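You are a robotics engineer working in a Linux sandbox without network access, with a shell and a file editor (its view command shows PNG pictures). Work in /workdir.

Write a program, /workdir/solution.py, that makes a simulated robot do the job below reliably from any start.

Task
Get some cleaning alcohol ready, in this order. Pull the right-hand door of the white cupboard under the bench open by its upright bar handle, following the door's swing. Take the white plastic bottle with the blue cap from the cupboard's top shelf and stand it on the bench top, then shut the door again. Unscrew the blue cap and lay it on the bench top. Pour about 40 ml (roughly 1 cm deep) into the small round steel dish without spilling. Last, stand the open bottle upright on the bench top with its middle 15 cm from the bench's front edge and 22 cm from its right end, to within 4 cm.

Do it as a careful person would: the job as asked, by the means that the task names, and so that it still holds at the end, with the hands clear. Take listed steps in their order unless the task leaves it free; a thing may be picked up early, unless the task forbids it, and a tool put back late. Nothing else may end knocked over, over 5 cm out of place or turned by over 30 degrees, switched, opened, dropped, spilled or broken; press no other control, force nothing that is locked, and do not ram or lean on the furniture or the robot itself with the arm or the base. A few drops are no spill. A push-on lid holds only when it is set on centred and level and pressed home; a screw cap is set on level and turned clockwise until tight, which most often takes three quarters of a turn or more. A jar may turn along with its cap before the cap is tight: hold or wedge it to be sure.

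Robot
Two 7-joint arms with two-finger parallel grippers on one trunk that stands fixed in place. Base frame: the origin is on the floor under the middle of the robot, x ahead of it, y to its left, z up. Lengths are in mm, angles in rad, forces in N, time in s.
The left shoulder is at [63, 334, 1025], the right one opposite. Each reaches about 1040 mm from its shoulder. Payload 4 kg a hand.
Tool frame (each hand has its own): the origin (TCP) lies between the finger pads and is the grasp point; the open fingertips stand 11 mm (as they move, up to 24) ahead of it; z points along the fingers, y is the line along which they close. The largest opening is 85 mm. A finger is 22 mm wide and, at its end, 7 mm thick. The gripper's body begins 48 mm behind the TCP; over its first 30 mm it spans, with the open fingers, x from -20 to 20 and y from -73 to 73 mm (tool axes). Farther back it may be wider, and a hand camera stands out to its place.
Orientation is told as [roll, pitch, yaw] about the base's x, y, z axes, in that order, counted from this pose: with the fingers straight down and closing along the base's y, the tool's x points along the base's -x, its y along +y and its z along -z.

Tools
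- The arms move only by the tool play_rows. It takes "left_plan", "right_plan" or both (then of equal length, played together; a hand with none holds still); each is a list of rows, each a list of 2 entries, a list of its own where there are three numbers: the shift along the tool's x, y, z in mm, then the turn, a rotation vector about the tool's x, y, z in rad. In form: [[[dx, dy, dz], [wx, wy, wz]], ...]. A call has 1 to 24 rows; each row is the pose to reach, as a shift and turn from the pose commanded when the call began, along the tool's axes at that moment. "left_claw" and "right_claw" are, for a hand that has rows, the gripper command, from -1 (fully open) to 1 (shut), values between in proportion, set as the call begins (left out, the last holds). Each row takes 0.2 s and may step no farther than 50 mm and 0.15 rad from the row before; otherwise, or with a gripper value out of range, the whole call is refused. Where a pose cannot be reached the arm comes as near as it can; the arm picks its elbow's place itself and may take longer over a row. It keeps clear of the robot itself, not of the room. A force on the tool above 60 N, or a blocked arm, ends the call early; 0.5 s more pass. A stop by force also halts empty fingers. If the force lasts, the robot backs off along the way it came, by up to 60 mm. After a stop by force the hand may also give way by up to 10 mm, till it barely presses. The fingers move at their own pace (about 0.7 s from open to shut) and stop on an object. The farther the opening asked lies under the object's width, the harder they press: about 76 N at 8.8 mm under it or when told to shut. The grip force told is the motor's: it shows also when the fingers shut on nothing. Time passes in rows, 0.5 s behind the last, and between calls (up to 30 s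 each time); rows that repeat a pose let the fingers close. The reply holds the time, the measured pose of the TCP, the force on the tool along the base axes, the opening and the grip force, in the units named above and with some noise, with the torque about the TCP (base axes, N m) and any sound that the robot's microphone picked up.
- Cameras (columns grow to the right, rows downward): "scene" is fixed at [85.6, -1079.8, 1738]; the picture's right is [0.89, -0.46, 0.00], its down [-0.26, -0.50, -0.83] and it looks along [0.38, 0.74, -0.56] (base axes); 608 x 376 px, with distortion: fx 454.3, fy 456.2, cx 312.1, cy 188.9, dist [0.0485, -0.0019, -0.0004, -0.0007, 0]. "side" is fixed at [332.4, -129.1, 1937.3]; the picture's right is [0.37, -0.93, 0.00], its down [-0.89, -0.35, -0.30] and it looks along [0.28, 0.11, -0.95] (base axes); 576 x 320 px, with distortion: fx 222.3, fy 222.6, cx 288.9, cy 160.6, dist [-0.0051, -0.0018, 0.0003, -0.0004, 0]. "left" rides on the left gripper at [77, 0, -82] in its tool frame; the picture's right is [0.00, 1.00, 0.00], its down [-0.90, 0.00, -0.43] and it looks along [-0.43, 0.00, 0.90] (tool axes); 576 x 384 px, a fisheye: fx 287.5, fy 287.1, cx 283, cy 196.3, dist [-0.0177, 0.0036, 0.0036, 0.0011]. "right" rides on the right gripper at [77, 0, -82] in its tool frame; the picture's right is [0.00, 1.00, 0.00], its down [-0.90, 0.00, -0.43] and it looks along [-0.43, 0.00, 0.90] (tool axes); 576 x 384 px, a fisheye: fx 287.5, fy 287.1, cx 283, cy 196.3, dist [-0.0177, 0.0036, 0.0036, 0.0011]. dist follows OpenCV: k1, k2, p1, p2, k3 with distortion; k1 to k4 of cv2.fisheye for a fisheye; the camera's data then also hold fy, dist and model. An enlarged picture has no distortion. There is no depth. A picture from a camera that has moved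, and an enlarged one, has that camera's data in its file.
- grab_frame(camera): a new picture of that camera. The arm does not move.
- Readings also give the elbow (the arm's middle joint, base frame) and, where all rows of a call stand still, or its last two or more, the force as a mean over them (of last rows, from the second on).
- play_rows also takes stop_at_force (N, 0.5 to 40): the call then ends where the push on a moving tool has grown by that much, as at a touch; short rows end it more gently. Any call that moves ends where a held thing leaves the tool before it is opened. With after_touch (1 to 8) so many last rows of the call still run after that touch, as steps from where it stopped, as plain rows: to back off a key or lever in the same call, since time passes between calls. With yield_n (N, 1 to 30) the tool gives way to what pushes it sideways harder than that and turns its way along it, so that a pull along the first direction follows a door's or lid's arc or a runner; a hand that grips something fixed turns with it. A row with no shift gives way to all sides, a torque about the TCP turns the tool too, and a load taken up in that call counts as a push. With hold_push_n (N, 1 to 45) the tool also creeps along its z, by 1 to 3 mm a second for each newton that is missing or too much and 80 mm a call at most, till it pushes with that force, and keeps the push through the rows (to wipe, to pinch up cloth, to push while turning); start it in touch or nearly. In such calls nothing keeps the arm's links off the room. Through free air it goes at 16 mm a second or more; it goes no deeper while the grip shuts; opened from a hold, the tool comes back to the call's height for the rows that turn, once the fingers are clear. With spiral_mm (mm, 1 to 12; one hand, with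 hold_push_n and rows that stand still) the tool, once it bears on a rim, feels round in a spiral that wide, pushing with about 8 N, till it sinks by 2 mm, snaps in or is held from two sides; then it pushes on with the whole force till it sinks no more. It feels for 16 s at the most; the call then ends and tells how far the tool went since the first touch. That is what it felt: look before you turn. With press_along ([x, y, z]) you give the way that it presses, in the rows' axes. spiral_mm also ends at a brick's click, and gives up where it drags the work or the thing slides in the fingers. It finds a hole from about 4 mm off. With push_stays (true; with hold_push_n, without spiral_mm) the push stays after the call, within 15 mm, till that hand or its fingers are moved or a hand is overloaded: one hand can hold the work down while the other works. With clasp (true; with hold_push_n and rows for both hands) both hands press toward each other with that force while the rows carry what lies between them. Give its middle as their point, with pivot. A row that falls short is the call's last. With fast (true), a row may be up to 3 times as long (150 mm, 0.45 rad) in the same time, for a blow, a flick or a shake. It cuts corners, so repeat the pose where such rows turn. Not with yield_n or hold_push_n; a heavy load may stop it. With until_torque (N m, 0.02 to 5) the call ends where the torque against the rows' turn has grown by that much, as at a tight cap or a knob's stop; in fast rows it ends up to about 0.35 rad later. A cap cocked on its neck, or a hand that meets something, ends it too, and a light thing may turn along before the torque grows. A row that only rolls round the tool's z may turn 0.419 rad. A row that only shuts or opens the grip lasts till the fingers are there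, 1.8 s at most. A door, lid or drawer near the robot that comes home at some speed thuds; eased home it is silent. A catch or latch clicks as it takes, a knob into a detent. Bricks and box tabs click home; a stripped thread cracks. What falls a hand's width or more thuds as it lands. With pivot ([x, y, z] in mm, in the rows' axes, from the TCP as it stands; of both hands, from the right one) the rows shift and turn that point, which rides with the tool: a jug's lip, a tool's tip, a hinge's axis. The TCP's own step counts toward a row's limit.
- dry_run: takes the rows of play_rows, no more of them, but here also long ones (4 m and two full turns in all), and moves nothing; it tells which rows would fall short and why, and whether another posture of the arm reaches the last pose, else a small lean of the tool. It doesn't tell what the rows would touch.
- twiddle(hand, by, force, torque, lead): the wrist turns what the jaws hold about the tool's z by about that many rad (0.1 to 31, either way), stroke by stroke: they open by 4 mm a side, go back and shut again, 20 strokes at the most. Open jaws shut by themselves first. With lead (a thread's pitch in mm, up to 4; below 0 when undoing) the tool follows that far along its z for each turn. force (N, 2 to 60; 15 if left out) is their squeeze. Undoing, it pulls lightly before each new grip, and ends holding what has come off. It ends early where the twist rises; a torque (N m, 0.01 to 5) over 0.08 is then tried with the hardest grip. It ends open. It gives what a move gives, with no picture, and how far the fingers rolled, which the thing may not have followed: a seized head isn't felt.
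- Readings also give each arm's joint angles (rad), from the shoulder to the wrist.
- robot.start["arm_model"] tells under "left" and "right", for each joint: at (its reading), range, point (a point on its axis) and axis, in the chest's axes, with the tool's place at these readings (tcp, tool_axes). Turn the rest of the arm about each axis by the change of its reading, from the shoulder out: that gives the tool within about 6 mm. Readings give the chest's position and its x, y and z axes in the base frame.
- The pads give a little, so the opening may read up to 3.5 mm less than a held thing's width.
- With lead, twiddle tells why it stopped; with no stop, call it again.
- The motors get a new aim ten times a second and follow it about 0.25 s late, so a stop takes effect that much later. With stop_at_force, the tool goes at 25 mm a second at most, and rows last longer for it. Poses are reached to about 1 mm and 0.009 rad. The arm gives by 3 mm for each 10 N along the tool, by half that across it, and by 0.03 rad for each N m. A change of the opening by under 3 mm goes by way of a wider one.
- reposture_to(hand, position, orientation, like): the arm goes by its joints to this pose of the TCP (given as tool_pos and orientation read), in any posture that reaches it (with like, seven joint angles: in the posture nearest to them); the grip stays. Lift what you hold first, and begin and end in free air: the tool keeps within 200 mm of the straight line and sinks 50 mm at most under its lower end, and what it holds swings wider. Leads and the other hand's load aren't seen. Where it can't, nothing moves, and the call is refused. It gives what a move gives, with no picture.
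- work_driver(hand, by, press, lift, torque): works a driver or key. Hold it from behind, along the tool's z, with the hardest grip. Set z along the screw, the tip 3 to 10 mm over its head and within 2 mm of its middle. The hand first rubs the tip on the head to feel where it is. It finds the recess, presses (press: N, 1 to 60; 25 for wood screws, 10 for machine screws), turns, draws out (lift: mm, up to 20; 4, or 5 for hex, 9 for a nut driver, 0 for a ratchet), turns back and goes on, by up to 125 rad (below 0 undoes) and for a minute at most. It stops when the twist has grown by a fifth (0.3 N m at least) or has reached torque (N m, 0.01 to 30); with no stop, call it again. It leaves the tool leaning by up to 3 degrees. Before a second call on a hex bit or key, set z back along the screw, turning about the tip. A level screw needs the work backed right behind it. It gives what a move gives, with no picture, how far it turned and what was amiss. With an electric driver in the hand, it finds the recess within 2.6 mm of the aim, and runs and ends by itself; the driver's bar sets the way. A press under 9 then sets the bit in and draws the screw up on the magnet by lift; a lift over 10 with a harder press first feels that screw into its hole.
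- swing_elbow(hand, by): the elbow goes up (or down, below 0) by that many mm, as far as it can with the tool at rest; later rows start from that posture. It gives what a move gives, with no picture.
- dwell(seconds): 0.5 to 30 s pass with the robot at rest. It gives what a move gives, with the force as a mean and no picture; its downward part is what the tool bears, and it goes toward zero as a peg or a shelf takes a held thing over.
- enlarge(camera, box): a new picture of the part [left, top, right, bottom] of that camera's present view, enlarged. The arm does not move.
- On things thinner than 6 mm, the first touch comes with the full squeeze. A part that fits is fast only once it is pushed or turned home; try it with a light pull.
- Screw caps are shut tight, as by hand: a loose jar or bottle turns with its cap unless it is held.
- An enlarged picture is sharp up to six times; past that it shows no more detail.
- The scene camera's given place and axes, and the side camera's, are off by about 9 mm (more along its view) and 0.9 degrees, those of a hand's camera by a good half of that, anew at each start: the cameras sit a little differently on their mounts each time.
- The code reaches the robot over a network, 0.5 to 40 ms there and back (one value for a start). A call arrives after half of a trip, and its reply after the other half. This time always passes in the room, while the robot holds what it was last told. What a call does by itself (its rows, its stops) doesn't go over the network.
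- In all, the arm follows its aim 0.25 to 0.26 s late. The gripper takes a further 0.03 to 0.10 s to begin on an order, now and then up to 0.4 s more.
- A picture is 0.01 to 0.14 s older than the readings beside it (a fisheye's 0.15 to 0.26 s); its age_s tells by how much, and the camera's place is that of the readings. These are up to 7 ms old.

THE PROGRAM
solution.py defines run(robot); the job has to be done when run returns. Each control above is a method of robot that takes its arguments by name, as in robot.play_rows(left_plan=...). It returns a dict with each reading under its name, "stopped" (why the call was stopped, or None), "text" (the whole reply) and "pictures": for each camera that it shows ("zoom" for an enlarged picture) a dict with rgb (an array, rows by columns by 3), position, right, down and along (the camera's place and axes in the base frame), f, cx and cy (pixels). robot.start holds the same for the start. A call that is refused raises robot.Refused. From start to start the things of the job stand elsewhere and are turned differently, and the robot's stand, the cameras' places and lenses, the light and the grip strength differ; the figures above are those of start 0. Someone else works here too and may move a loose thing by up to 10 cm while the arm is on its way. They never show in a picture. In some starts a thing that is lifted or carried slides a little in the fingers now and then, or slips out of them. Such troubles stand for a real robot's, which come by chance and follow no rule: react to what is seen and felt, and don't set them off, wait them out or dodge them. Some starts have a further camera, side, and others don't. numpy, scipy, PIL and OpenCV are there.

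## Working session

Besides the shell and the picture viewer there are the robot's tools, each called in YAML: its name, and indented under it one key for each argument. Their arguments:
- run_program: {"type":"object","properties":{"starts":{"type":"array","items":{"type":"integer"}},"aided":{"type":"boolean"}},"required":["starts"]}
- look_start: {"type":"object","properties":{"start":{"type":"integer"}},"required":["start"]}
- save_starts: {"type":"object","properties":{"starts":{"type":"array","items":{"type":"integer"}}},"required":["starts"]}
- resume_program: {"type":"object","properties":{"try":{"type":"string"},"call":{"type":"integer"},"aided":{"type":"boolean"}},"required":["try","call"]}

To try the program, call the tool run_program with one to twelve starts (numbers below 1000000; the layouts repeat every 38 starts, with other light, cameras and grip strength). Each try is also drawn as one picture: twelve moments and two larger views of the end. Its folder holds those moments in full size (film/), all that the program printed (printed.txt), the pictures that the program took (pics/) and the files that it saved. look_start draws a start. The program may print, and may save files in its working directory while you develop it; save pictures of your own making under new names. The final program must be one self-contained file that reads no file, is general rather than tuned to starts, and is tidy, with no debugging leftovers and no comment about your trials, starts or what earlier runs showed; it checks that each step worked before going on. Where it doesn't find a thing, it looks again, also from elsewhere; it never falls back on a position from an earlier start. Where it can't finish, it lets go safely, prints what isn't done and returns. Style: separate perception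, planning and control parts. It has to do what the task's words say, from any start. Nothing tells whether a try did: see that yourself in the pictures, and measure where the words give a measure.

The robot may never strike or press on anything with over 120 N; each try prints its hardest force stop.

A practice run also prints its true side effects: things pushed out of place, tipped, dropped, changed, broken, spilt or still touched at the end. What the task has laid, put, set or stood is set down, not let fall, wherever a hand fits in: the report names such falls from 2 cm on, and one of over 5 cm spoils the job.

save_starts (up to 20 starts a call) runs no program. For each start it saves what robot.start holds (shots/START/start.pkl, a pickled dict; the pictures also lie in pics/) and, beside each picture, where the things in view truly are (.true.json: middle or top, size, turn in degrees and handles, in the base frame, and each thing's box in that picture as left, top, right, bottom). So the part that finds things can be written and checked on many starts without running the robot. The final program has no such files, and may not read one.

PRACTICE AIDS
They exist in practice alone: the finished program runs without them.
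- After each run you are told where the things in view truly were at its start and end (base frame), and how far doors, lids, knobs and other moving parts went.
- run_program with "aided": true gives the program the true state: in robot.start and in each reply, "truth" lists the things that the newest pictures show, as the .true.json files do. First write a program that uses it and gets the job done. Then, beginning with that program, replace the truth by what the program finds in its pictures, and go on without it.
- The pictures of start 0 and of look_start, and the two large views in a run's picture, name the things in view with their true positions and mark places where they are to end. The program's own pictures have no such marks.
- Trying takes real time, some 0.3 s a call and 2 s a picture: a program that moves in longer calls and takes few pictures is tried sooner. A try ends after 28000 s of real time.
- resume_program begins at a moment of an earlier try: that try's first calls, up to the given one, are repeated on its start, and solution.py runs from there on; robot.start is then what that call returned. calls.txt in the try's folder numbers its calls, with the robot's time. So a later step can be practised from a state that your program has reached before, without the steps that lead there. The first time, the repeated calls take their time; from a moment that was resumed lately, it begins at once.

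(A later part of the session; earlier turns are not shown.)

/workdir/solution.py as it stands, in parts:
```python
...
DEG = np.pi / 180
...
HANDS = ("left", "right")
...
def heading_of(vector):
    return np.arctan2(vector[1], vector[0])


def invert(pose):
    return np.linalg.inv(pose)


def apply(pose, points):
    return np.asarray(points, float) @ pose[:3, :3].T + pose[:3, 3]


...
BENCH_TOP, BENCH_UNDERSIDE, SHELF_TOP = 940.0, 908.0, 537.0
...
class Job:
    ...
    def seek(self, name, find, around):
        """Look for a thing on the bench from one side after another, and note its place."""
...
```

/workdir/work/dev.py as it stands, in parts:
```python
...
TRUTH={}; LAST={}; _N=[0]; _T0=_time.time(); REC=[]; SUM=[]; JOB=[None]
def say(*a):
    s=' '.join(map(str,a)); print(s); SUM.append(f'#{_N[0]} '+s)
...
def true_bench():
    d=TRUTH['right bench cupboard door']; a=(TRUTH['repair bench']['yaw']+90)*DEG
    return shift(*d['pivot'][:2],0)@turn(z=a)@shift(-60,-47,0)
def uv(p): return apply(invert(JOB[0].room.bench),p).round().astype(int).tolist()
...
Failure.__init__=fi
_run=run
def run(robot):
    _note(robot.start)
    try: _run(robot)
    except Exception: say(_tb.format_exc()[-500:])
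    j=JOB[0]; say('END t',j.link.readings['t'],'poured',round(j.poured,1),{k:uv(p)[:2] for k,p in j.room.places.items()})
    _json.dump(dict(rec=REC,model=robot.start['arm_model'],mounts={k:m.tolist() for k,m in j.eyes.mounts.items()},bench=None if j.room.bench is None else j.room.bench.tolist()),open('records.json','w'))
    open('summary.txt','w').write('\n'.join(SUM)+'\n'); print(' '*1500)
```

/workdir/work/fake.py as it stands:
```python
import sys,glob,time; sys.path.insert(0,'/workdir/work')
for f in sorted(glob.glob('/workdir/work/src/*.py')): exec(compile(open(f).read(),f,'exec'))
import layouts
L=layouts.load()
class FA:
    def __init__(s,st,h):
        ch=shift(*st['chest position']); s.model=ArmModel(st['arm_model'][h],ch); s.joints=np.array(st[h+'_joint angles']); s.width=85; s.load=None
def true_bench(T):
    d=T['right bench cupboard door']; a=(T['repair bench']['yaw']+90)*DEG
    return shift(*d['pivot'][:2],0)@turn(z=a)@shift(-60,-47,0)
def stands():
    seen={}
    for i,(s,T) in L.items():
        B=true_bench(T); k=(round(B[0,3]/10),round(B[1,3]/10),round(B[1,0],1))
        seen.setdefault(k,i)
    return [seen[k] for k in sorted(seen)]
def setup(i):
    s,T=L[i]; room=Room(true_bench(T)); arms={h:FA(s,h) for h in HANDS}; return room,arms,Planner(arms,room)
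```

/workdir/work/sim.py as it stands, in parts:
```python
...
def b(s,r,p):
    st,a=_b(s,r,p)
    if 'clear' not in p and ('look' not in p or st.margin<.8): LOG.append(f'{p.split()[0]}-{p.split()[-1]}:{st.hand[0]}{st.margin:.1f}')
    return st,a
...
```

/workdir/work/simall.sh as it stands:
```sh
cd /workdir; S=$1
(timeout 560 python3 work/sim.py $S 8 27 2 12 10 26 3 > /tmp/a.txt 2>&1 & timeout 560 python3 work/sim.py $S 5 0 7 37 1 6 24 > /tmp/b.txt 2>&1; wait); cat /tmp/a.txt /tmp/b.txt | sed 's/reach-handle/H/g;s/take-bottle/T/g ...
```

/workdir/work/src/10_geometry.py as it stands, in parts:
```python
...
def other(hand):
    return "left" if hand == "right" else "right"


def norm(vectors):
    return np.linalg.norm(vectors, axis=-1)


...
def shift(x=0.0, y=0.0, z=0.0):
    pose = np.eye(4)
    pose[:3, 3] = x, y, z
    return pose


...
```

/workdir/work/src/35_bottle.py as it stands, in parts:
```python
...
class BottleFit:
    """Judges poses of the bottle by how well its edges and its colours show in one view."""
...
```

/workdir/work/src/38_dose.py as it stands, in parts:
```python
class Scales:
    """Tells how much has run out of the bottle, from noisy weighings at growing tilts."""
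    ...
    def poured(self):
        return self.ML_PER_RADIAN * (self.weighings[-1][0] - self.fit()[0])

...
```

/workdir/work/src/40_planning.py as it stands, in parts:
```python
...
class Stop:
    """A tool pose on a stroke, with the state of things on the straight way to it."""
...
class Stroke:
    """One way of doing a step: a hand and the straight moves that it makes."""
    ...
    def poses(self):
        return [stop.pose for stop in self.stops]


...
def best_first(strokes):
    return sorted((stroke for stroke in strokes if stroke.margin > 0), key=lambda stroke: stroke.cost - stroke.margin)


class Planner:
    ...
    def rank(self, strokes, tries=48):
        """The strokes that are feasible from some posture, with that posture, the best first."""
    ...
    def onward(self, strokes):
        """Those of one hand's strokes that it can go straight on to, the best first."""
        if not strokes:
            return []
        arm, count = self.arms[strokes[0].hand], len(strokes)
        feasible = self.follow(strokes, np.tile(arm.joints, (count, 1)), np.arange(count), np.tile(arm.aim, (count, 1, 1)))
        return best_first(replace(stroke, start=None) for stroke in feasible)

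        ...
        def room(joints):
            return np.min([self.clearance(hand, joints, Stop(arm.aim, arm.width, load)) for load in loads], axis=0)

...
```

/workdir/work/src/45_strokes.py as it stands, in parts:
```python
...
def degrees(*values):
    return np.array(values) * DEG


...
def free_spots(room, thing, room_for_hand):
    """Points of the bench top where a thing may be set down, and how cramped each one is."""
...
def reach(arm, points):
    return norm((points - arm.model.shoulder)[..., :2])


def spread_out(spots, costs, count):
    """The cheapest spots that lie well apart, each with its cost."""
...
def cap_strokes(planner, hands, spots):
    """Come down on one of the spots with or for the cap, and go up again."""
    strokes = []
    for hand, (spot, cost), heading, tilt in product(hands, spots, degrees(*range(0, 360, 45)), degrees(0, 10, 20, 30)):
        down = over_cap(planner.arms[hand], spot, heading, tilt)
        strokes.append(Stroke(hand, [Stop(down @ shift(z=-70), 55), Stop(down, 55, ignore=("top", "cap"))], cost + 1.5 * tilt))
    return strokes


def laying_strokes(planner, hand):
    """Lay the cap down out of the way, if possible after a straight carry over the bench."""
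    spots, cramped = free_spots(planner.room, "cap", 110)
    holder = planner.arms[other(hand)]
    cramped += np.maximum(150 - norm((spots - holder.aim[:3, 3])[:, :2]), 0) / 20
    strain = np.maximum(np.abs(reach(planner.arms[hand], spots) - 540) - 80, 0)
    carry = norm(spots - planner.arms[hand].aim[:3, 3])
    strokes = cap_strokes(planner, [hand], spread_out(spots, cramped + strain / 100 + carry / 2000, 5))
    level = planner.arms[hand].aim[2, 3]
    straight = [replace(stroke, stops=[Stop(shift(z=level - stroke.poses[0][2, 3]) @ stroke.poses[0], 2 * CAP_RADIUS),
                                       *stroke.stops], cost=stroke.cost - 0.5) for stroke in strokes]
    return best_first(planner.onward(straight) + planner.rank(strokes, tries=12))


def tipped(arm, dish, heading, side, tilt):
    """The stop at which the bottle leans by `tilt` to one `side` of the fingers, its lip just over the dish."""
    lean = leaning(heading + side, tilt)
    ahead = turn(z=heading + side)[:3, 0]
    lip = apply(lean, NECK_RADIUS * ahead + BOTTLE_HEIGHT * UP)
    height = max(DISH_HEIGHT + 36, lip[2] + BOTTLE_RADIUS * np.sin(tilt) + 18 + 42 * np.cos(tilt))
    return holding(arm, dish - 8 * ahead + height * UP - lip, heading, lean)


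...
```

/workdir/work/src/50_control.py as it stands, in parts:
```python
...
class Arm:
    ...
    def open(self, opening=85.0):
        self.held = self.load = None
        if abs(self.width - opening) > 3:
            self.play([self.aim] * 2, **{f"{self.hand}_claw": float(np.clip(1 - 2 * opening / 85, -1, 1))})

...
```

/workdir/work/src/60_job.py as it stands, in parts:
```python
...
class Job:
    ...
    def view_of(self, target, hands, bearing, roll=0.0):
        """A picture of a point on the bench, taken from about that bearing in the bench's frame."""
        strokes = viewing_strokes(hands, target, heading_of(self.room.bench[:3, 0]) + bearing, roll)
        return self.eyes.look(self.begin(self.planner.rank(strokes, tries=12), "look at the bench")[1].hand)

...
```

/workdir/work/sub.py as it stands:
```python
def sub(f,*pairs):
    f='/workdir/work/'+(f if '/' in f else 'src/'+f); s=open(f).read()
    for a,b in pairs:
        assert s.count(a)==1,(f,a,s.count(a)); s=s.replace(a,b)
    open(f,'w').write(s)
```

```bash
cd /workdir && python3 - <<'EOF'
exec(open('/workdir/work/sub.py').read())
f='/workdir/work/src/45_strokes.py'; s=open(f).read()
a=s.index('def laying_strokes'); b=s.index('def tipped')
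s=s[:a]+'''def laying_strokes(planner, hand):
    """Lay the cap down out of the way, if possible after a straight and level carry over the bench."""
    arm, holder = planner.arms[hand], planner.arms[other(hand)]
    spots, cramped = free_spots(planner.room, "cap", 110)
    cramped += np.maximum(130 - norm((spots - holder.aim[:3, 3])[:, :2]), 0) / 20
    strain = np.maximum(np.abs(reach(arm, spots) - 540) - 70, 0) / 90
    costs = cramped + strain ** 2 + norm(spots - arm.aim[:3, 3]) / 2000
    strokes = cap_strokes(planner, [hand], spread_out(spots, costs, 9))
    level = [Stop(shift(z=arm.aim[2, 3] - stroke.poses[0][2, 3]) @ stroke.poses[0], arm.width) for stroke in strokes]
    straight = [Stroke(hand, [first, *stroke.stops], stroke.cost - 0.5) for first, stroke in zip(level, strokes)]
    return best_first(planner.onward(straight) + planner.rank(strokes, tries=9))


'''+s[b:]
s=s.replace('degrees(0, 10, 20, 30)):','degrees(0, 12, 24, 36)):')
open(f,'w').write(s)
sub('./sim.py',("LOG.append(f'{p.split()[0]}-{p.split()[-1]}:{st.hand[0]}{st.margin:.1f}')","LOG.append(f'{p.split()[0][:2]}{p.split()[-1][0].upper()}'+('=' if st.start is None else ':')+f'{st.hand[0]}{st.margin:.1f}')"))
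EOF
bash work/simall.sh 1; bash work/simall.sh 11
```

```text
8 [251. 244.] reH:l0.9 reH:r0.6 taB:r1.0 leC=r1.0 seD:r1.0 reH:r0.9 reH:l0.4 taB:r0.6 hoR=r1.0 reC:l1.0 laD:l1.0 poP=r0.9 stP=r0.4 sim 664 cpu 13
27 [148. 215.] reH:l1.0 reH:r0.4 taB:r1.0 leC=r1.0 seD:r0.3 reH:r0.9 reH:l0.5 taB:r0.6 hoR=r1.0 reC:l1.0 laD=l1.0 poP=r0.9 stP=r0.6 sim 672 cpu 12
2 [161. 241.] reH:l0.9 reH:r0.4 taB:r1.0 leC=r1.0 seD:r1.0 reH:r0.7 reH:l0.9 taB:r0.6 hoR=r1.0 reC:l1.0 laD=l1.0 poP=r0.1 stP=r0.2 sim 658 cpu 12
12 [155. 259.] reH:l0.9 reH:r0.6 taB:r0.8 leC=r1.0 seD:r0.9 reH:r0.9 reH:l0.6 taB:r0.6 hoR=r0.9 reC:l0.9 laD=l1.0 poP=r0.9 stP=r0.6 sim 657 cpu 9
10 [261. 236.] reH:l1.0 reH:r0.5 taB:r1.0 leC=r1.0 seD:r1.0 reH:r0.9 reH:l0.9 taB:l0.5 hoR=l0.5 reC:r0.6 laD=r0.7 poP=l0.9 stP=l0.6 sim 649 cpu 10
26 [141. 266.] reH:l0.9 reH:r0.6 taB:r0.6 leC=r1.0 seD:r1.0 reH:r0.9 reH:r0.6 taB:l1.0 hoR=l1.0 reC:r1.0 laD=r1.0 poP=l0.9 stP=l0.6 sim 663 cpu 11
3 [181. 216.] reH:l1.0 reH:r0.6 taB:r1.0 leC=r1.0 seD:r1.0 reH:r0.9 reH:l0.6 taB:r0.6 hoR=r0.6 reC:l1.0 laD=l1.0 poP=r0.8 stP=r0.6 sim 649 cpu 11
5 [223. 269.] reH:l1.0 reH:r0.6 taB:r0.5 leC=r1.0 seD:r1.0 reH:r0.9 reH:l0.9 taB:r0.9 hoR=r1.0 reC:l1.0 laD=l1.0 poP=r0.9 stP=r0.6 sim 644 cpu 11
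0 [249. 242.] reH:l1.0 reH:r0.8 taB:r1.0 leC=r1.0 seD:r1.0 reH:r1.0 reH:r0.8 taB:r0.6 hoR=r1.0 reC:l1.0 laD=l0.9 poP=r0.8 stP=r0.6 sim 657 cpu 11
7 [224. 233.] reH:l1.0 reH:r0.6 taB:r1.0 leC=r1.0 seD:r1.0 reH:r1.0 reH:l1.0 taB:l0.6 hoR=l0.7 reC:r0.7 laD=r0.0 poP=l0.9 stP=l0.6 sim 650 cpu 11
37 [252. 219.] reH:r1.0 reH:r1.0 !![stand the bottle on the bench: no clear way to take the bottle] taB:l1.0 leC=l1.0 seD:l1.0 reH:r0.9 reH:r1.0 taB:r0.6 hoR=r1.0 reC:l1.0 laD=l0.8 poP=r0.9 stP=r0.6 sim 687 cpu 14
1 [263. 225.] reH:l1.0 reH:r0.9 taB:r1.0 leC=r1.0 seD:r1.0 reH:r1.0 reH:l1.0 taB:l0.6 hoR=l1.0 reC:r1.0 laD=r0.3 poP=l0.9 stP=l0.6 sim 644 cpu 10
6 [268. 203.] reH:r1.0 reH:r1.0 taB:l0.8 leC=l0.8 seD:l1.0 reH:r0.9 reH:l1.0 taB:r0.6 hoR=r1.0 reC:l1.0 laD=l0.8 seD=r0.9 taB:l0.9 poP=l0.9 stP=l0.6 sim 686 cpu 12
24 [242. 255.] reH:l1.0 reH:r0.4 taB:r0.9 leC=r1.0 seD:r0.9 reH:r0.9 reH:l0.9 taB:l0.6 hoR=l0.9 reC:r1.0 laD=r0.9 poP=l0.8 stP=l0.6 sim 645 cpu 9
8 [207. 225.] reH:l0.9 reH:r0.6 taB:r1.0 leC=r1.0 seD:r1.0 reH:r0.9 reH:l0.4 taB:l0.6 taB:l0.6 hoR=l0.6 reC:r1.0 laD=r1.0 poP=l0.7 stP=l0.4 sim 674 cpu 12
27 [296. 218.] reH:l1.0 reH:r0.4 taB:r1.0 leC=r1.0 seD:r1.0 reH:r0.8 reH:l0.6 taB:r0.6 taB:r1.0 hoR=r1.0 reC:l1.0 laD=l1.0 poP=r0.9 stP=r0.6 sim 652 cpu 12
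2 [232. 120.] reH:l0.9 reH:r0.4 taB:r0.5 leC=r0.8 seD:r1.0 reH:r0.7 reH:l0.7 taB:l0.6 hoR=l0.8 reC:r0.9 laD=r0.8 poP=l0.9 stP=l0.6 sim 668 cpu 12
12 [242. 212.] reH:l0.9 reH:r0.6 taB:r1.0 leC=r1.0 seD:r1.0 reH:r0.9 reH:r0.6 taB:r0.6 hoR=r0.9 reC:l0.9 laD=l1.0 poP=r0.9 stP=r0.6 sim 652 cpu 10
10 [220. 216.] reH:l1.0 reH:r0.5 taB:r1.0 leC=r1.0 seD:r1.0 reH:r0.9 reH:l0.9 taB:l0.6 hoR=l1.0 reC:r1.0 laD=r1.0 poP=l0.9 stP=l0.6 sim 652 cpu 11
26 [160. 254.] reH:l0.9 reH:r0.6 taB:r1.0 leC=r1.0 seD:r1.0 reH:r0.9 reH:r0.6 taB:l1.0 hoR=l1.0 reC:r1.0 laD=r0.6 poP=l0.9 stP=l0.6 sim 658 cpu 10
3 [161. 251.] reH:l1.0 reH:r0.6 taB:r1.0 leC=r1.0 seD:r1.0 reH:r0.9 reH:l0.6 taB:l1.0 hoR=l1.0 reC:r1.0 laD=r0.7 poP=l0.9 stP=l0.6 sim 670 cpu 10
5 [257. 211.] reH:l1.0 reH:r0.6 taB:r1.0 leC=r1.0 seD:r1.0 reH:r0.9 reH:l0.9 taB:l0.6 taB:l1.0 hoR=l1.0 reC:r1.0 laD:r1.0 poP=l0.9 stP=l0.6 sim 657 cpu 10
0 [154. 152.] reH:l1.0 reH:r0.8 taB:r1.0 leC=r1.0 seD:r1.0 reH:r1.0 reH:r0.8 taB:l1.0 hoR=l1.0 reC:r1.0 laD=r0.9 poP=l0.9 stP=l0.6 sim 672 cpu 12
7 [275. 206.] reH:l1.0 reH:r0.6 taB:r1.0 leC=r1.0 seD:r1.0 reH:r1.0 reH:l1.0 taB:l0.6 taB:l0.7 hoR=l0.7 reC:r0.7 laD=r0.0 poP=l0.9 stP=l0.6 sim 652 cpu 11
37 [144. 264.] reH:r1.0 reH:r1.0 taB:l0.6 leC=l1.0 seD:l1.0 reH:r0.9 reH:l1.0 taB:r0.9 hoR=r1.0 reC:l1.0 laD=l0.8 poP=r0.8 stP=r0.6 sim 669 cpu 13
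1 [310. 123.] reH:l1.0 reH:r0.9 !![stand the bottle on the bench: no clear way to take the bottle] !![stand the bottle on the bench: no clear way to take the bottle] !![stand the bottle on the bench: no clear way to take the bottle] sim 173 cpu 8
6 [286. 282.] reH:r1.0 reH:r1.0 taB:l0.5 leC=l0.7 seD:l1.0 reH:r0.9 reH:l1.0 taB:r0.9 taB:r1.0 hoR=r1.0 reC:l1.0 laD=l0.8 seD=r0.9 taB:l0.9 poP=l0.9 stP=l0.6 sim 685 cpu 13
24 [151. 193.] reH:l1.0 reH:r0.4 taB:r1.0 leC=r1.0 seD:r1.0 reH:r0.9 reH:l0.9 taB:r0.7 taB:r0.6 hoR=r1.0 reC:l1.0 laD=l1.0 poP=r0.9 stP=r0.2 sim 659 cpu 11
```

```bash
cd /workdir && python3 - <<'EOF'
exec(open('/workdir/work/sub.py').read())
sub('40_planning.py',('''    return sorted((stroke for stroke in strokes if stroke.margin > 0), key=lambda stroke: stroke.cost - stroke.margin)
''','''    feasible = [stroke for stroke in strokes if stroke.margin > 0]
    return sorted(feasible, key=lambda stroke: stroke.cost - stroke.margin + 0.06 / stroke.margin)
'''))
sub('./dev.py',('''def say(*a):''','''_LOG=open('log.txt','w'); _print=print
def print(*a): _print(*a,file=_LOG,flush=True)
def say(*a):'''),
("[-5:-2]","[-7:-2]"),
("open('summary.txt','w').write('\\n'.join(SUM)+'\\n'); print(' '*1500)","open('summary.txt','w').write('\\n'.join(SUM)+'\\n'); _LOG.close()"),
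("    try: _run(robot)\n","    try: _run(robot); EXTRA(JOB[0])\n"),
("_run=run\n","""_se=BottleFit.search; SC=[0,0]
def se(*a,**k): r=_se(*a,**k); SC[:]=r[0].copy(),round(float(r[1]),2); return r
BottleFit.search=se
def _cmp(fn,name,tol):
    def f(*a,**k):
        r=fn(*a,**k); d=LAST.get(name) or TRUTH.get(name); e=None
        if r is not None and d: e=(apply(a[1]@r,(0,0,74))-d['centre'])@a[1][:3,:3] if r.ndim>1 else (r-d['centre'])[:2]
        odd=r is None or (e is not None and norm(e)>tol) or (r.ndim>1 and r is not a[2])
        (say if odd else print)('SEE',fn.__name__,None if r is None else SC[0] if r.ndim>1 else uv(r),'err',e,SC[1] if 'bottle' in name else '',d and d.get('tilt'))
        return r
    return f
find_standing_bottle=_cmp(find_standing_bottle,'alcohol bottle',5); find_held_bottle=_cmp(find_held_bottle,'alcohol bottle',4); find_dish=_cmp(find_dish,'steel dish',6); find_cap=_cmp(find_cap,'lid',6)
_fh=find_handle
def find_handle(*a):
    r=_fh(*a); (say if r is None or norm(r)>4 else print)('SEE handle',r,round(JOB[0].room.door/DEG,1),LAST.get('right bench cupboard door',{}).get('now')); return r
_mb=measure_bench
def measure_bench(v,b):
    r=_mb(v,b)
    if 'repair bench' in TRUTH and 'right bench cupboard door' in TRUTH: D=invert(true_bench())@r; say('BENCH',D[:2,3],round(heading_of(D[:,0])/DEG,2))
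    return r
_cf=Scales.confirmed
def cf(s,F): r=_cf(s,F); say('SCALES onset %.1f fit %.1f weighed %.1f'%(s.fit()[0]/DEG,s.poured(),F/s.NEWTONS_PER_ML-s.fit()[1]),[f'{t/DEG:.1f}:{x-s.fit()[1]:.0f}' for t,T,x in s.weighings[1:] if T>20]); return r
Scales.confirmed=cf
def EXTRA(job): pass
_run=run
"""))
EOF
cat > work/extra.py <<'EOF'
def EXTRA(job):
    if job.capped or 'cap' not in job.room.places or 'bottle' not in job.room.places: return
    for b in degrees(0,50):
        v=job.view_of(job.room.places['bottle'],HANDS,b); find_standing_bottle(v,job.room.bench,BENCH_TOP,False)
    job.seek('cap')
EOF
cat work/src/*.py work/dev.py work/extra.py > solution.py; python3 -m py_compile solution.py; python3 -m pyflakes solution.py 2>&1 | head
```

```text
python3.13: No module named pyflakes
```

run_program:
  starts: [40,42,46,77,79,83,85,87,89,91,100,107]
  aided: true

```text
start 40: the program ran to its end; ended at 919 s after 345 calls; force stops 0; side effects: none; picture: runs/012_start40/film.png
truly, at the start (base frame, mm): right bench cupboard door middle [569.0, -25.0, 529.0], turned to 0.0 degrees (shut 0.0, open 108.0); repair bench top [770.0, 510.0, 940.0], turned -90.0 degrees; steel dish middle [552.0, 345.0, 956.0], turned 119.0 degrees
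truly, at the end (base frame, mm): right bench cupboard door middle [569.0, -24.0, 529.0], turned to 0.1 degrees (shut 0.0, open 108.0); alcohol bottle middle [654.0, 1.0, 1014.0], turned 141.0 degrees; repair bench top [770.0, 510.0, 940.0], turned -90.0 degrees; steel dish middle [552.0, 345.0, 956.0], turned 119.0 degrees
truly, parts that move: right bench cupboard door turns from 0 (shut) to 108 (open) degrees: 0 at the start, 0 to 94.8 on the way, 0.1 at the end; left bench cupboard door turns from 0 (shut) to 108 (open) degrees: 0 at the start, 0 to 0 on the way, 0 at the end

start 42: the program ran to its end; ended at 886 s after 333 calls; force stops 0; side effects: none; picture: runs/012_start42/film.png
truly, at the start (base frame, mm): right bench cupboard door middle [719.0, -224.0, 529.0], turned to 0.0 degrees (shut 0.0, open 108.0); repair bench top [920.0, 310.0, 940.0], turned -90.0 degrees; steel dish middle [859.0, -105.0, 956.0], turned 30.0 degrees
truly, at the end (base frame, mm): right bench cupboard door middle [719.0, -224.0, 529.0], turned to 0.1 degrees (shut 0.0, open 108.0); alcohol bottle middle [803.0, -200.0, 1014.0], turned -27.0 degrees; repair bench top [920.0, 310.0, 940.0], turned -90.0 degrees; steel dish middle [859.0, -105.0, 956.0], turned 30.0 degrees
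truly, parts that move: right bench cupboard door turns from 0 (shut) to 108 (open) degrees: 0 at the start, 0 to 95.1 on the way, 0.1 at the end; left bench cupboard door turns from 0 (shut) to 108 (open) degrees: 0 at the start, 0 to 0 on the way, 0 at the end

start 46: the program ran to its end; ended at 982 s after 360 calls; force stops 0; side effects: none; picture: runs/012_start46/film.png
truly, at the start (base frame, mm): right bench cupboard door middle [569.0, -225.0, 529.0], turned to 0.0 degrees (shut 0.0, open 108.0); repair bench top [770.0, 310.0, 940.0], turned -90.0 degrees; steel dish middle [637.0, -102.0, 956.0], turned -56.0 degrees; brass tip cleaner middle [830.0, -45.0, 957.0], turned -90.0 degrees; board brush middle [794.0, -152.0, 948.0], turned -86.0 degrees
truly, at the end (base frame, mm): right bench cupboard door middle [569.0, -225.0, 529.0], turned to 0.0 degrees (shut 0.0, open 108.0); alcohol bottle middle [653.0, -200.0, 1014.0], turned 114.0 degrees; repair bench top [770.0, 310.0, 940.0], turned -90.0 degrees; steel dish middle [637.0, -102.0, 956.0], turned -56.0 degrees
truly, parts that move: right bench cupboard door turns from 0 (shut) to 108 (open) degrees: 0 at the start, 0 to 95.3 on the way, 0 at the end; left bench cupboard door turns from 0 (shut) to 108 (open) degrees: 0 at the start, 0 to 0 on the way, 0 at the end; top bench drawer unit drawer slides from 0 (shut) to 475 (open) mm: 0 at the start, 0 to 0 on the way, 0 at the end

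start 77: the program ran to its end; ended at 968 s after 339 calls; force stops 0; side effects: none; picture: runs/012_start77/film.png
truly, at the start (base frame, mm): right bench cupboard door middle [769.0, -174.0, 529.0], turned to 0.0 degrees (shut 0.0, open 108.0); repair bench top [970.0, 360.0, 940.0], turned -90.0 degrees; steel dish middle [888.0, -56.0, 956.0], turned -41.0 degrees
truly, at the end (base frame, mm): right bench cupboard door middle [769.0, -174.0, 529.0], turned to -0.0 degrees (shut 0.0, open 108.0); alcohol bottle middle [852.0, -150.0, 1014.0], turned -126.0 degrees; repair bench top [970.0, 360.0, 940.0], turned -90.0 degrees; steel dish middle [888.0, -56.0, 956.0], turned -41.0 degrees
truly, parts that move: right bench cupboard door turns from 0 (shut) to 108 (open) degrees: 0 at the start, 0 to 94.8 on the way, -0 at the end; left bench cupboard door turns from 0 (shut) to 108 (open) degrees: 0 at the start, 0 to 0 on the way, 0 at the end

start 79: the program ran to its end; ended at 880 s after 339 calls; force stops 0; side effects: none; picture: runs/012_start79/film.png
truly, at the start (base frame, mm): right bench cupboard door middle [669.0, -175.0, 529.0], turned to 0.0 degrees (shut 0.0, open 108.0); repair bench top [870.0, 360.0, 940.0], turned -90.0 degrees; steel dish middle [722.0, 108.0, 956.0], turned -118.0 degrees
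truly, at the end (base frame, mm): right bench cupboard door middle [669.0, -175.0, 529.0], turned to -0.0 degrees (shut 0.0, open 108.0); alcohol bottle middle [751.0, -151.0, 1014.0], turned -115.0 degrees; repair bench top [870.0, 360.0, 940.0], turned -90.0 degrees; steel dish middle [722.0, 108.0, 956.0], turned -118.0 degrees
truly, parts that move: right bench cupboard door turns from 0 (shut) to 108 (open) degrees: 0 at the start, 0 to 94.8 on the way, -0 at the end; left bench cupboard door turns from 0 (shut) to 108 (open) degrees: 0 at the start, 0 to 0 on the way, 0 at the end; hot air switch turns from -18 (shut) to 18 (open) degrees: -18 at the start, -18 to -18 on the way, -18 at the end

start 83: the program ran to its end; ended at 891 s after 337 calls; force stops 0; side effects: none; picture: runs/012_start83/film.png
truly, at the start (base frame, mm): right bench cupboard door middle [719.0, -174.0, 529.0], turned to 0.0 degrees (shut 0.0, open 108.0); repair bench top [920.0, 360.0, 940.0], turned -90.0 degrees; steel dish middle [700.0, -50.0, 956.0], turned 59.0 degrees
truly, at the end (base frame, mm): right bench cupboard door middle [719.0, -174.0, 529.0], turned to 0.0 degrees (shut 0.0, open 108.0); alcohol bottle middle [803.0, -146.0, 1014.0], turned -25.0 degrees; repair bench top [920.0, 360.0, 940.0], turned -90.0 degrees; steel dish middle [700.0, -50.0, 956.0], turned 59.0 degrees
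truly, parts that move: right bench cupboard door turns from 0 (shut) to 108 (open) degrees: 0 at the start, 0 to 95.1 on the way, 0 at the end; left bench cupboard door turns from 0 (shut) to 108 (open) degrees: 0 at the start, 0 to 0 on the way, 0 at the end; top bench drawer unit drawer slides from 0 (shut) to 475 (open) mm: 0 at the start, 0 to 0 on the way, 0 at the end

start 85: the program ran to its end; ended at 882 s after 330 calls; force stops 0; side effects: none; picture: runs/012_start85/film.png
truly, at the start (base frame, mm): right bench cupboard door middle [719.0, -224.0, 529.0], turned to 0.0 degrees (shut 0.0, open 108.0); repair bench top [920.0, 310.0, 940.0], turned -90.0 degrees; steel dish middle [866.0, -30.0, 956.0], turned 174.0 degrees
truly, at the end (base frame, mm): right bench cupboard door middle [719.0, -224.0, 529.0], turned to 0.0 degrees (shut 0.0, open 108.0); alcohol bottle middle [801.0, -199.0, 1014.0], turned 112.0 degrees; repair bench top [920.0, 310.0, 940.0], turned -90.0 degrees; steel dish middle [866.0, -30.0, 956.0], turned 174.0 degrees
truly, parts that move: right bench cupboard door turns from 0 (shut) to 108 (open) degrees: 0 at the start, 0 to 95.1 on the way, 0 at the end; left bench cupboard door turns from 0 (shut) to 108 (open) degrees: 0 at the start, 0 to 0 on the way, 0 at the end

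start 87: the program ran to its end; ended at 1353 s after 487 calls; force stops 0; side effects: none; picture: runs/012_start87/film.png
truly, at the start (base frame, mm): right bench cupboard door middle [669.0, -125.0, 529.0], turned to 0.0 degrees (shut 0.0, open 108.0); repair bench top [870.0, 410.0, 940.0], turned -90.0 degrees; steel dish middle [830.0, 217.0, 956.0], turned -131.0 degrees
truly, at the end (base frame, mm): right bench cupboard door middle [669.0, -125.0, 529.0], turned to 0.0 degrees (shut 0.0, open 108.0); alcohol bottle middle [730.0, -208.0, 1014.0], turned -3.0 degrees; repair bench top [870.0, 410.0, 940.0], turned -90.0 degrees; steel dish middle [830.0, 217.0, 956.0], turned -131.0 degrees
truly, parts that move: right bench cupboard door turns from 0 (shut) to 108 (open) degrees: 0 at the start, 0 to 95.1 on the way, 0 at the end; top bench drawer unit drawer slides from 0 (shut) to 475 (open) mm: 0 at the start, 0 to 0 on the way, 0 at the end; left bench cupboard door turns from 0 (shut) to 108 (open) degrees: 0 at the start, 0 to 0 on the way, 0 at the end; hot air switch turns from -18 (shut) to 18 (open) degrees: -18 at the start, -18 to -18 on the way, -18 at the end

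start 89: the program ran to its end; ended at 871 s after 338 calls; force stops 0; side effects: none; picture: runs/012_start89/film.png
truly, at the start (base frame, mm): right bench cupboard door middle [769.0, -174.0, 529.0], turned to 0.0 degrees (shut 0.0, open 108.0); repair bench top [970.0, 360.0, 940.0], turned -90.0 degrees; steel dish middle [874.0, -68.0, 956.0], turned -93.0 degrees
truly, at the end (base frame, mm): right bench cupboard door middle [769.0, -174.0, 529.0], turned to 0.0 degrees (shut 0.0, open 108.0); alcohol bottle middle [851.0, -151.0, 1014.0], turned -152.0 degrees; repair bench top [970.0, 360.0, 940.0], turned -90.0 degrees; steel dish middle [874.0, -68.0, 956.0], turned -93.0 degrees
truly, parts that move: right bench cupboard door turns from 0 (shut) to 108 (open) degrees: 0 at the start, 0 to 95.3 on the way, 0 at the end; left bench cupboard door turns from 0 (shut) to 108 (open) degrees: 0 at the start, 0 to 0 on the way, 0 at the end

start 91: the program ran to its end; ended at 894 s after 347 calls; force stops 0; side effects: none; picture: runs/012_start91/film.png
truly, at the start (base frame, mm): right bench cupboard door middle [619.0, -74.0, 529.0], turned to 0.0 degrees (shut 0.0, open 108.0); repair bench top [820.0, 460.0, 940.0], turned -90.0 degrees; steel dish middle [729.0, 324.0, 956.0], turned 133.0 degrees
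truly, at the end (base frame, mm): right bench cupboard door middle [619.0, -74.0, 529.0], turned to 0.0 degrees (shut 0.0, open 108.0); alcohol bottle middle [699.0, -47.0, 1014.0], turned 60.0 degrees; repair bench top [820.0, 460.0, 940.0], turned -90.0 degrees; steel dish middle [729.0, 324.0, 956.0], turned 133.0 degrees
truly, parts that move: right bench cupboard door turns from 0 (shut) to 108 (open) degrees: 0 at the start, 0 to 95.7 on the way, 0 at the end; left bench cupboard door turns from 0 (shut) to 108 (open) degrees: 0 at the start, 0 to 0 on the way, 0 at the end

start 100: the program ran to its end; ended at 1032 s after 370 calls; force stops 0; side effects: none; picture: runs/012_start100/film.png
truly, at the start (base frame, mm): right bench cupboard door middle [619.0, -74.0, 529.0], turned to 0.0 degrees (shut 0.0, open 108.0); repair bench top [820.0, 460.0, 940.0], turned -90.0 degrees; steel dish middle [590.0, -76.0, 956.0], turned 143.0 degrees
truly, at the end (base frame, mm): right bench cupboard door middle [619.0, -74.0, 529.0], turned to -0.0 degrees (shut 0.0, open 108.0); alcohol bottle middle [713.0, -68.0, 1014.0], turned 140.0 degrees; repair bench top [820.0, 460.0, 940.0], turned -90.0 degrees; steel dish middle [590.0, -76.0, 956.0], turned 143.0 degrees
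truly, parts that move: right bench cupboard door turns from 0 (shut) to 108 (open) degrees: 0 at the start, 0 to 94.9 on the way, -0 at the end; left bench cupboard door turns from 0 (shut) to 108 (open) degrees: 0 at the start, 0 to 0 on the way, 0 at the end

start 107: the program ran to its end; ended at 1882 s after 590 calls; force stops 0; side effects: none; picture: runs/012_start107/film.png
truly, at the start (base frame, mm): right bench cupboard door middle [632.0, 385.0, 529.0], turned to 0.0 degrees (shut 0.0, open 108.0); repair bench top [396.0, 905.0, 940.0], turned -45.0 degrees; steel dish middle [605.0, 576.0, 956.0], turned -81.0 degrees
truly, at the end (base frame, mm): right bench cupboard door middle [632.0, 385.0, 529.0], turned to 0.0 degrees (shut 0.0, open 108.0); alcohol bottle middle [671.0, 459.0, 1014.0], turned 96.0 degrees; repair bench top [396.0, 905.0, 940.0], turned -45.0 degrees; steel dish middle [605.0, 576.0, 956.0], turned -81.0 degrees; lid middle [459.0, 628.0, 948.0], turned 58.0 degrees
truly, parts that move: right bench cupboard door turns from 0 (shut) to 108 (open) degrees: 0 at the start, 0 to 95.1 on the way, 0 at the end; left bench cupboard door turns from 0 (shut) to 108 (open) degrees: 0 at the start, 0 to 0 on the way, 0 at the end
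```

```bash
cd /workdir; ls runs | tail -15; for d in runs/012_start*; do echo "== $d"; cat $d/summary.txt | cut -c1-220; done
```

```text
011_start64
011_start65
011_start75
012_start100
012_start107
012_start40
012_start42
012_start46
012_start77
012_start79
012_start83
012_start85
012_start87
012_start89
012_start91
== runs/012_start100
#1 DQ
#65 BENCH [1.9 0.5] 0.05
#116 DQ
#124 DQ
#185 SEE handle [-4.4  0.8  0. ] 35.0 35.7
#193 DQ
#206 TEXT heard: click
#334 SCALES onset 79.6 fit 40.1 weighed 42.9 ['75.5:2', '78.0:-4', '80.5:12', '82.9:22', '83.7:34', '84.0:43']
#338 tight stand it in its place 0.06
#370 END t 1031.6 poured 40.1 {'dish': [40, 194], 'cap': [65, 338], 'bottle': [162, 201]}
== runs/012_start107
#34 DQ
#59 DQ
#59 BENCH [0.2 1.1] 0.02
#136 FAILURE reposture_to was refused: it found no way there; nothing moved
#143 SEE find_held_bottle [-3.3 -0.1 -1.6 -2.4] err [-0.2  0.2 -1.7] 0.55 2
#155 DQ
#188 TEXT heard: click
#207 DQ
#236 SEE find_held_bottle [-3.3  0.2 -1.2  0.2] err [-0.5 -0.1 -0.3] 0.59 8
#337 SEE find_dish None err None  0
#337 FAILURE the dish is not under the bottle
#339 SCALES onset 78.2 fit 20.8 weighed 21.1 ['63.0:7', '78.0:2', '80.5:19']
#345 SEE find_dish None err None  0
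#350 SEE find_dish None err None  0
#358 SEE find_dish None err None  0
#358 FAILURE the dish is not to be seen on the bench
#431 SEE find_dish None err None  0
#431 FAILURE the dish is not under the bottle
#433 SCALES onset 78.4 fit 0.0 weighed -6.6 ['64.1:1', '72.9:-3', '74.2:5']
#439 SEE find_dish None err None  0
#443 SEE find_dish None err None  0
#450 SEE find_dish None err None  0
#450 FAILURE the dish is not to be seen on the bench
#454 DQ
#507 SEE find_held_bottle [-1.6  0.2  2.8 -0.3] err [-0.4 -0.1  2.2] 0.45 73
#533 SEE find_held_bottle [ 0.9 -0.4 -4.4  1.4] err [ 1.  -0.  -1.3] 0.46 81
#538 SEE find_dish None err None  0
#538 FAILURE the dish is not under the bottle
#540 SCALES onset 81.3 fit 15.9 weighed 15.5 ['61.2:-3', '66.9:3', '75.9:-6', '78.8:4', '83.1:19']
#545 SEE find_dish None err None  0
#549 SEE find_dish None err None  0
#556 SEE find_dish None err None  0
#556 FAILURE the dish is not to be seen on the bench
#560 DQ
#590 END t 1882.5 poured 36.7 {'dish': [184, 350], 'cap': [117, 490], 'bottle': [149, 219]}
== runs/012_start40
#1 DQ
#5 DQ
#57 DQ
#57 BENCH [2.3 0.3] 0.09
#131 SEE find_held_bottle [ 1.2  1.6 -3.   0.5] err [ 0.6  0.4 -2.5] 0.55 0
#178 TEXT heard: click
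#238 DQ
#302 SCALES onset 79.4 fit 38.6 weighed 43.6 ['80.5:9', '82.9:35', '83.4:31', '83.7:37']
#317 FAILURE reposture_to was refused: it found no way there; nothing moved
#319 FAILURE reposture_to was refused: it found no way there; nothing moved
#323 DQ
#325 DQ
#327 DQ
#344 DQ
#345 DQ
#345 END t 919.3 poured 38.6 {'dish': [52, 566], 'cap': [58, 320], 'bottle': [151, 220]}
== runs/012_start42
#37 DQ
#64 BENCH [3.5 1.2] -0.01
#138 SEE find_held_bottle [-2.4  0.1 -3.1  2.5] err [0.3 0.5 0.5] 0.45 2
#182 TEXT heard: click
#198 DQ
#216 SEE find_held_bottle [-4.3 -1.1 -2.8  0.6] err [ 0.   0.4 -0.2] 0.55 16
#300 SCALES onset 79.3 fit 39.0 weighed 41.2 ['63.0:1', '80.5:12', '83.0:36', '83.6:44']
#333 END t 886.2 poured 39.0 {'dish': [208, 312], 'cap': [57, 98], 'bottle': [151, 219]}
== runs/012_start46
#39 DQ
#61 BENCH [2.7 0.4] 0.1
#88 DQ
#137 SEE find_held_bottle [-6.3  1.3 -1.5  1. ] err [-0.3  0.   0.6] 0.6 1
#145 SEE find_held_bottle [-6.7  1.6 -1.7  1.3] err [-0.2 -0.3 -1.2] 0.56 1
#190 TEXT heard: click
#202 DQ
#212 DQ
#323 SCALES onset 79.6 fit 38.5 weighed 29.7 ['70.5:0', '80.5:14', '82.6:28', '83.4:27', '83.9:35']
#343 DQ
#360 END t 982.3 poured 38.5 {'dish': [136, 318], 'cap': [116, 528], 'bottle': [150, 219]}
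== runs/012_start77
#57 BENCH [-0.4 -0.5] 0.05
#120 SEE find_held_bottle [ 0.2 -3.9 22.1 -5.8] err [-1.1  0.1 14.8] 0.3 0
#124 SEE find_held_bottle [ 0.1 -3.  -0.9  0.9] err [-0.8 -0.5 14.8] 0.32 6
#130 SEE find_held_bottle [-0.1 -3.3  0.7  0.3] err [-0.7  0.5 14.9] 0.3 6
#140 DQ
#141 DQ
#173 TEXT heard: click
#190 DQ
#306 SCALES onset 78.7 fit 39.0 weighed 36.2 ['60.5:3', '80.5:21', '82.2:32', '82.6:32', '82.8:31', '83.0:36']
#339 END t 968.2 poured 39.0 {'dish': [188, 312], 'cap': [58, 61], 'bottle': [152, 219]}
== runs/012_start79
#56 BENCH [1.2 0.7] 0.08
#97 DQ
#129 DQ
#134 SEE find_held_bottle [-13.4   0.6  -3.8   2.4] err [-0.3  0.2 -2. ] 0.44 3
#180 TEXT heard: click
#189 DQ
#200 DQ
#201 DQ
#302 SCALES onset 80.4 fit 38.1 weighed 33.1 ['75.5:3', '83.0:25', '84.6:40']
#339 END t 880.4 poured 38.1 {'dish': [122, 476], 'cap': [58, 65], 'bottle': [150, 219]}
== runs/012_start83
#1 DQ
#57 BENCH [1.2 2.1] 0.01
#142 DQ
#143 DQ
#174 TEXT heard: click
#180 DQ
#186 DQ
#200 DQ
#301 SCALES onset 78.8 fit 39.1 weighed 41.5 ['63.0:-2', '80.5:17', '82.6:35', '83.1:42']
#319 DQ
#320 DQ
#321 DQ
#335 DQ
#337 END t 890.6 poured 39.1 {'dish': [50, 318], 'cap': [126, 741], 'bottle': [152, 223]}
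== runs/012_start85
#36 DQ
#60 BENCH [1.9 1.2] 0.05
#177 TEXT heard: click
#298 SCALES onset 79.5 fit 38.3 weighed 43.5 ['63.0:2', '80.5:6', '83.0:29', '83.8:36']
#330 END t 881.9 poured 38.3 {'dish': [214, 386], 'cap': [56, 101], 'bottle': [149, 219]}
== runs/012_start87
#5 DQ
#55 BENCH [2.3 1. ] 0.04
#58 FAILURE reposture_to was refused: it found no way there; nothing moved
#59 FAILURE reposture_to was refused: it found no way there; nothing moved
#109 FAILURE reposture_to was refused: it found no way there; nothing moved
#110 FAILURE reposture_to was refused: it found no way there; nothing moved
#113 FAILURE reposture_to was refused: it found no way there; nothing moved
#116 DQ
#136 SEE find_held_bottle [-13.8   0.1   7.5  -0.2] err [ 0.3  0.1 -1.8] 0.63 0
#146 SEE find_held_bottle [-6.7  0.5 -2.4 -0.3] err [-0.   0.2 -1.4] 0.49 0
#165 SEE handle [-4.5 -0.1  0. ] 95.2 95.1
#198 TEXT heard: click
#247 SEE find_held_bottle [-1.2  0.5  3.1 -0.8] err [-0.1  0.5  1.4] 0.32 16
#268 SEE find_held_bottle None err None 0.24 57
#268 FAILURE the bottle is not to be seen in the hand
#270 SCALES onset 58.0 fit 0.0 weighed 7.7 []
#275 SEE find_dish None err None  0
#278 SEE find_dish None err None  0
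#285 SEE find_dish None err None  0
#285 FAILURE the dish is not to be seen on the bench
#289 SEE find_held_bottle [ 0.3  0.9 -4.9  1. ] err [ 0.7 -0.2 -1.8] 0.48 1
#311 SEE find_held_bottle [-0.8  0.1 -2.9 -3.4] err [-1.1 -0.2 -8.1] 0.27 65
#315 SEE find_held_bottle [-0.3  0.1  1.1 -0.6] err [-1.  -0.4 -8.8] 0.26 67
#319 SEE find_held_bottle [0.  0.3 5.6 3. ] err [-0.7  0.1  0.4] 0.27 69
#323 SEE find_held_bottle None err None 0.23 73
#323 FAILURE the bottle is not to be seen in the hand
#325 SCALES onset 72.8 fit 1.4 weighed 3.9 ['63.0:0', '65.5:1']
#330 SEE find_dish None err None  0
#334 SEE find_dish None err None  0
#340 SEE find_dish None err None  0
#340 FAILURE the dish is not to be seen on the bench
#344 SEE find_held_bottle [-1.   0.7 -5.3  2.3] err [ 0.  -0.4 -1.9] 0.48 2
#372 SEE find_held_bottle None err None 0.21 70
#372 FAILURE the bottle is not to be seen in the hand
#374 SCALES onset 70.5 fit 0.0 weighed -4.6 []
#379 SEE find_dish None err None  0
#383 SEE find_dish None err None  0
#390 SEE find_dish None err None  0
#390 FAILURE the dish is not to be seen on the bench
#402 SEE find_held_bottle [-3.5  0.3 -2.4 -1.3] err [-0.8 -0.1 -5.2] 0.33 57
#406 SEE find_held_bottle [ 0.3  0.5 -0.7  0.1] err [-1.2  0.2 -5.9] 0.33 59
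#410 SEE find_held_bottle [ 0.   0.5 -0.3  0.1] err [-0.8 -0.4 -5.5] 0.34 62
#414 SEE find_held_bottle None err None 0.22 64
#414 FAILURE the bottle is not to be seen in the hand
#416 SCALES onset 65.1 fit 3.4 weighed 0.9 []
#421 SEE find_dish None err None  0
#425 SEE find_dish None err None  0
#431 SEE find_dish None err None  0
#431 FAILURE the dish is not to be seen on the bench
#435 SEE find_held_bottle [0.8 0.5 1.2 2.9] err [-1.3  0.6 -5.4] 0.49 3
#439 SEE find_held_bottle [ 0.4  1.  -0.6 -1. ] err [-1.3 -0.6 -5.4] 0.35 3
#443 SEE find_held_bottle [-0.2  0.4 -0.2 -0.5] err [-0.3 -0.1 -5.2] 0.33 57
#447 SEE find_held_bottle [ 0.1  0.3 -0.7  0.3] err [-0.9  0.1 -6. ] 0.32 59
#451 SEE find_held_bottle None err None 0.22 62
#451 FAILURE the bottle is not to be seen in the hand
#453 SCALES onset 62.8 fit 1.4 weighed 6.6 []
#459 SEE find_held_bottle [-2.6  0.9 -0.1  4.3] err [ 2.5  0.  -4.6] 0.54 4
#487 END t 1352.8 poured 6.2 {'dish': [226, 538], 'cap': [95, 747], 'bottle': [126, 112]}
== runs/012_start89
#1 DQ
#58 BENCH [0.7 0. ] 0.13
#187 TEXT heard: click
#205 DQ
#304 SCALES onset 79.0 fit 38.9 weighed 42.2 ['80.5:10', '82.8:33', '83.3:43']
#338 END t 870.9 poured 38.9 {'dish': [174, 298], 'cap': [57, 60], 'bottle': [151, 218]}
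== runs/012_start91
#58 BENCH [1.9 1.6] -0.04
#164 SEE handle [-4.9  1.   0. ] 35.0 35.8
#183 TEXT heard: click
#193 DQ
#194 DQ
#198 DQ
#246 DQ
#306 SCALES onset 79.2 fit 38.2 weighed 41.8 ['68.0:-1', '80.5:8', '82.9:39', '83.4:37']
#329 DQ
#347 DQ
#347 END t 894.4 poured 38.2 {'dish': [178, 594], 'cap': [55, 322], 'bottle': [147, 222]}
```

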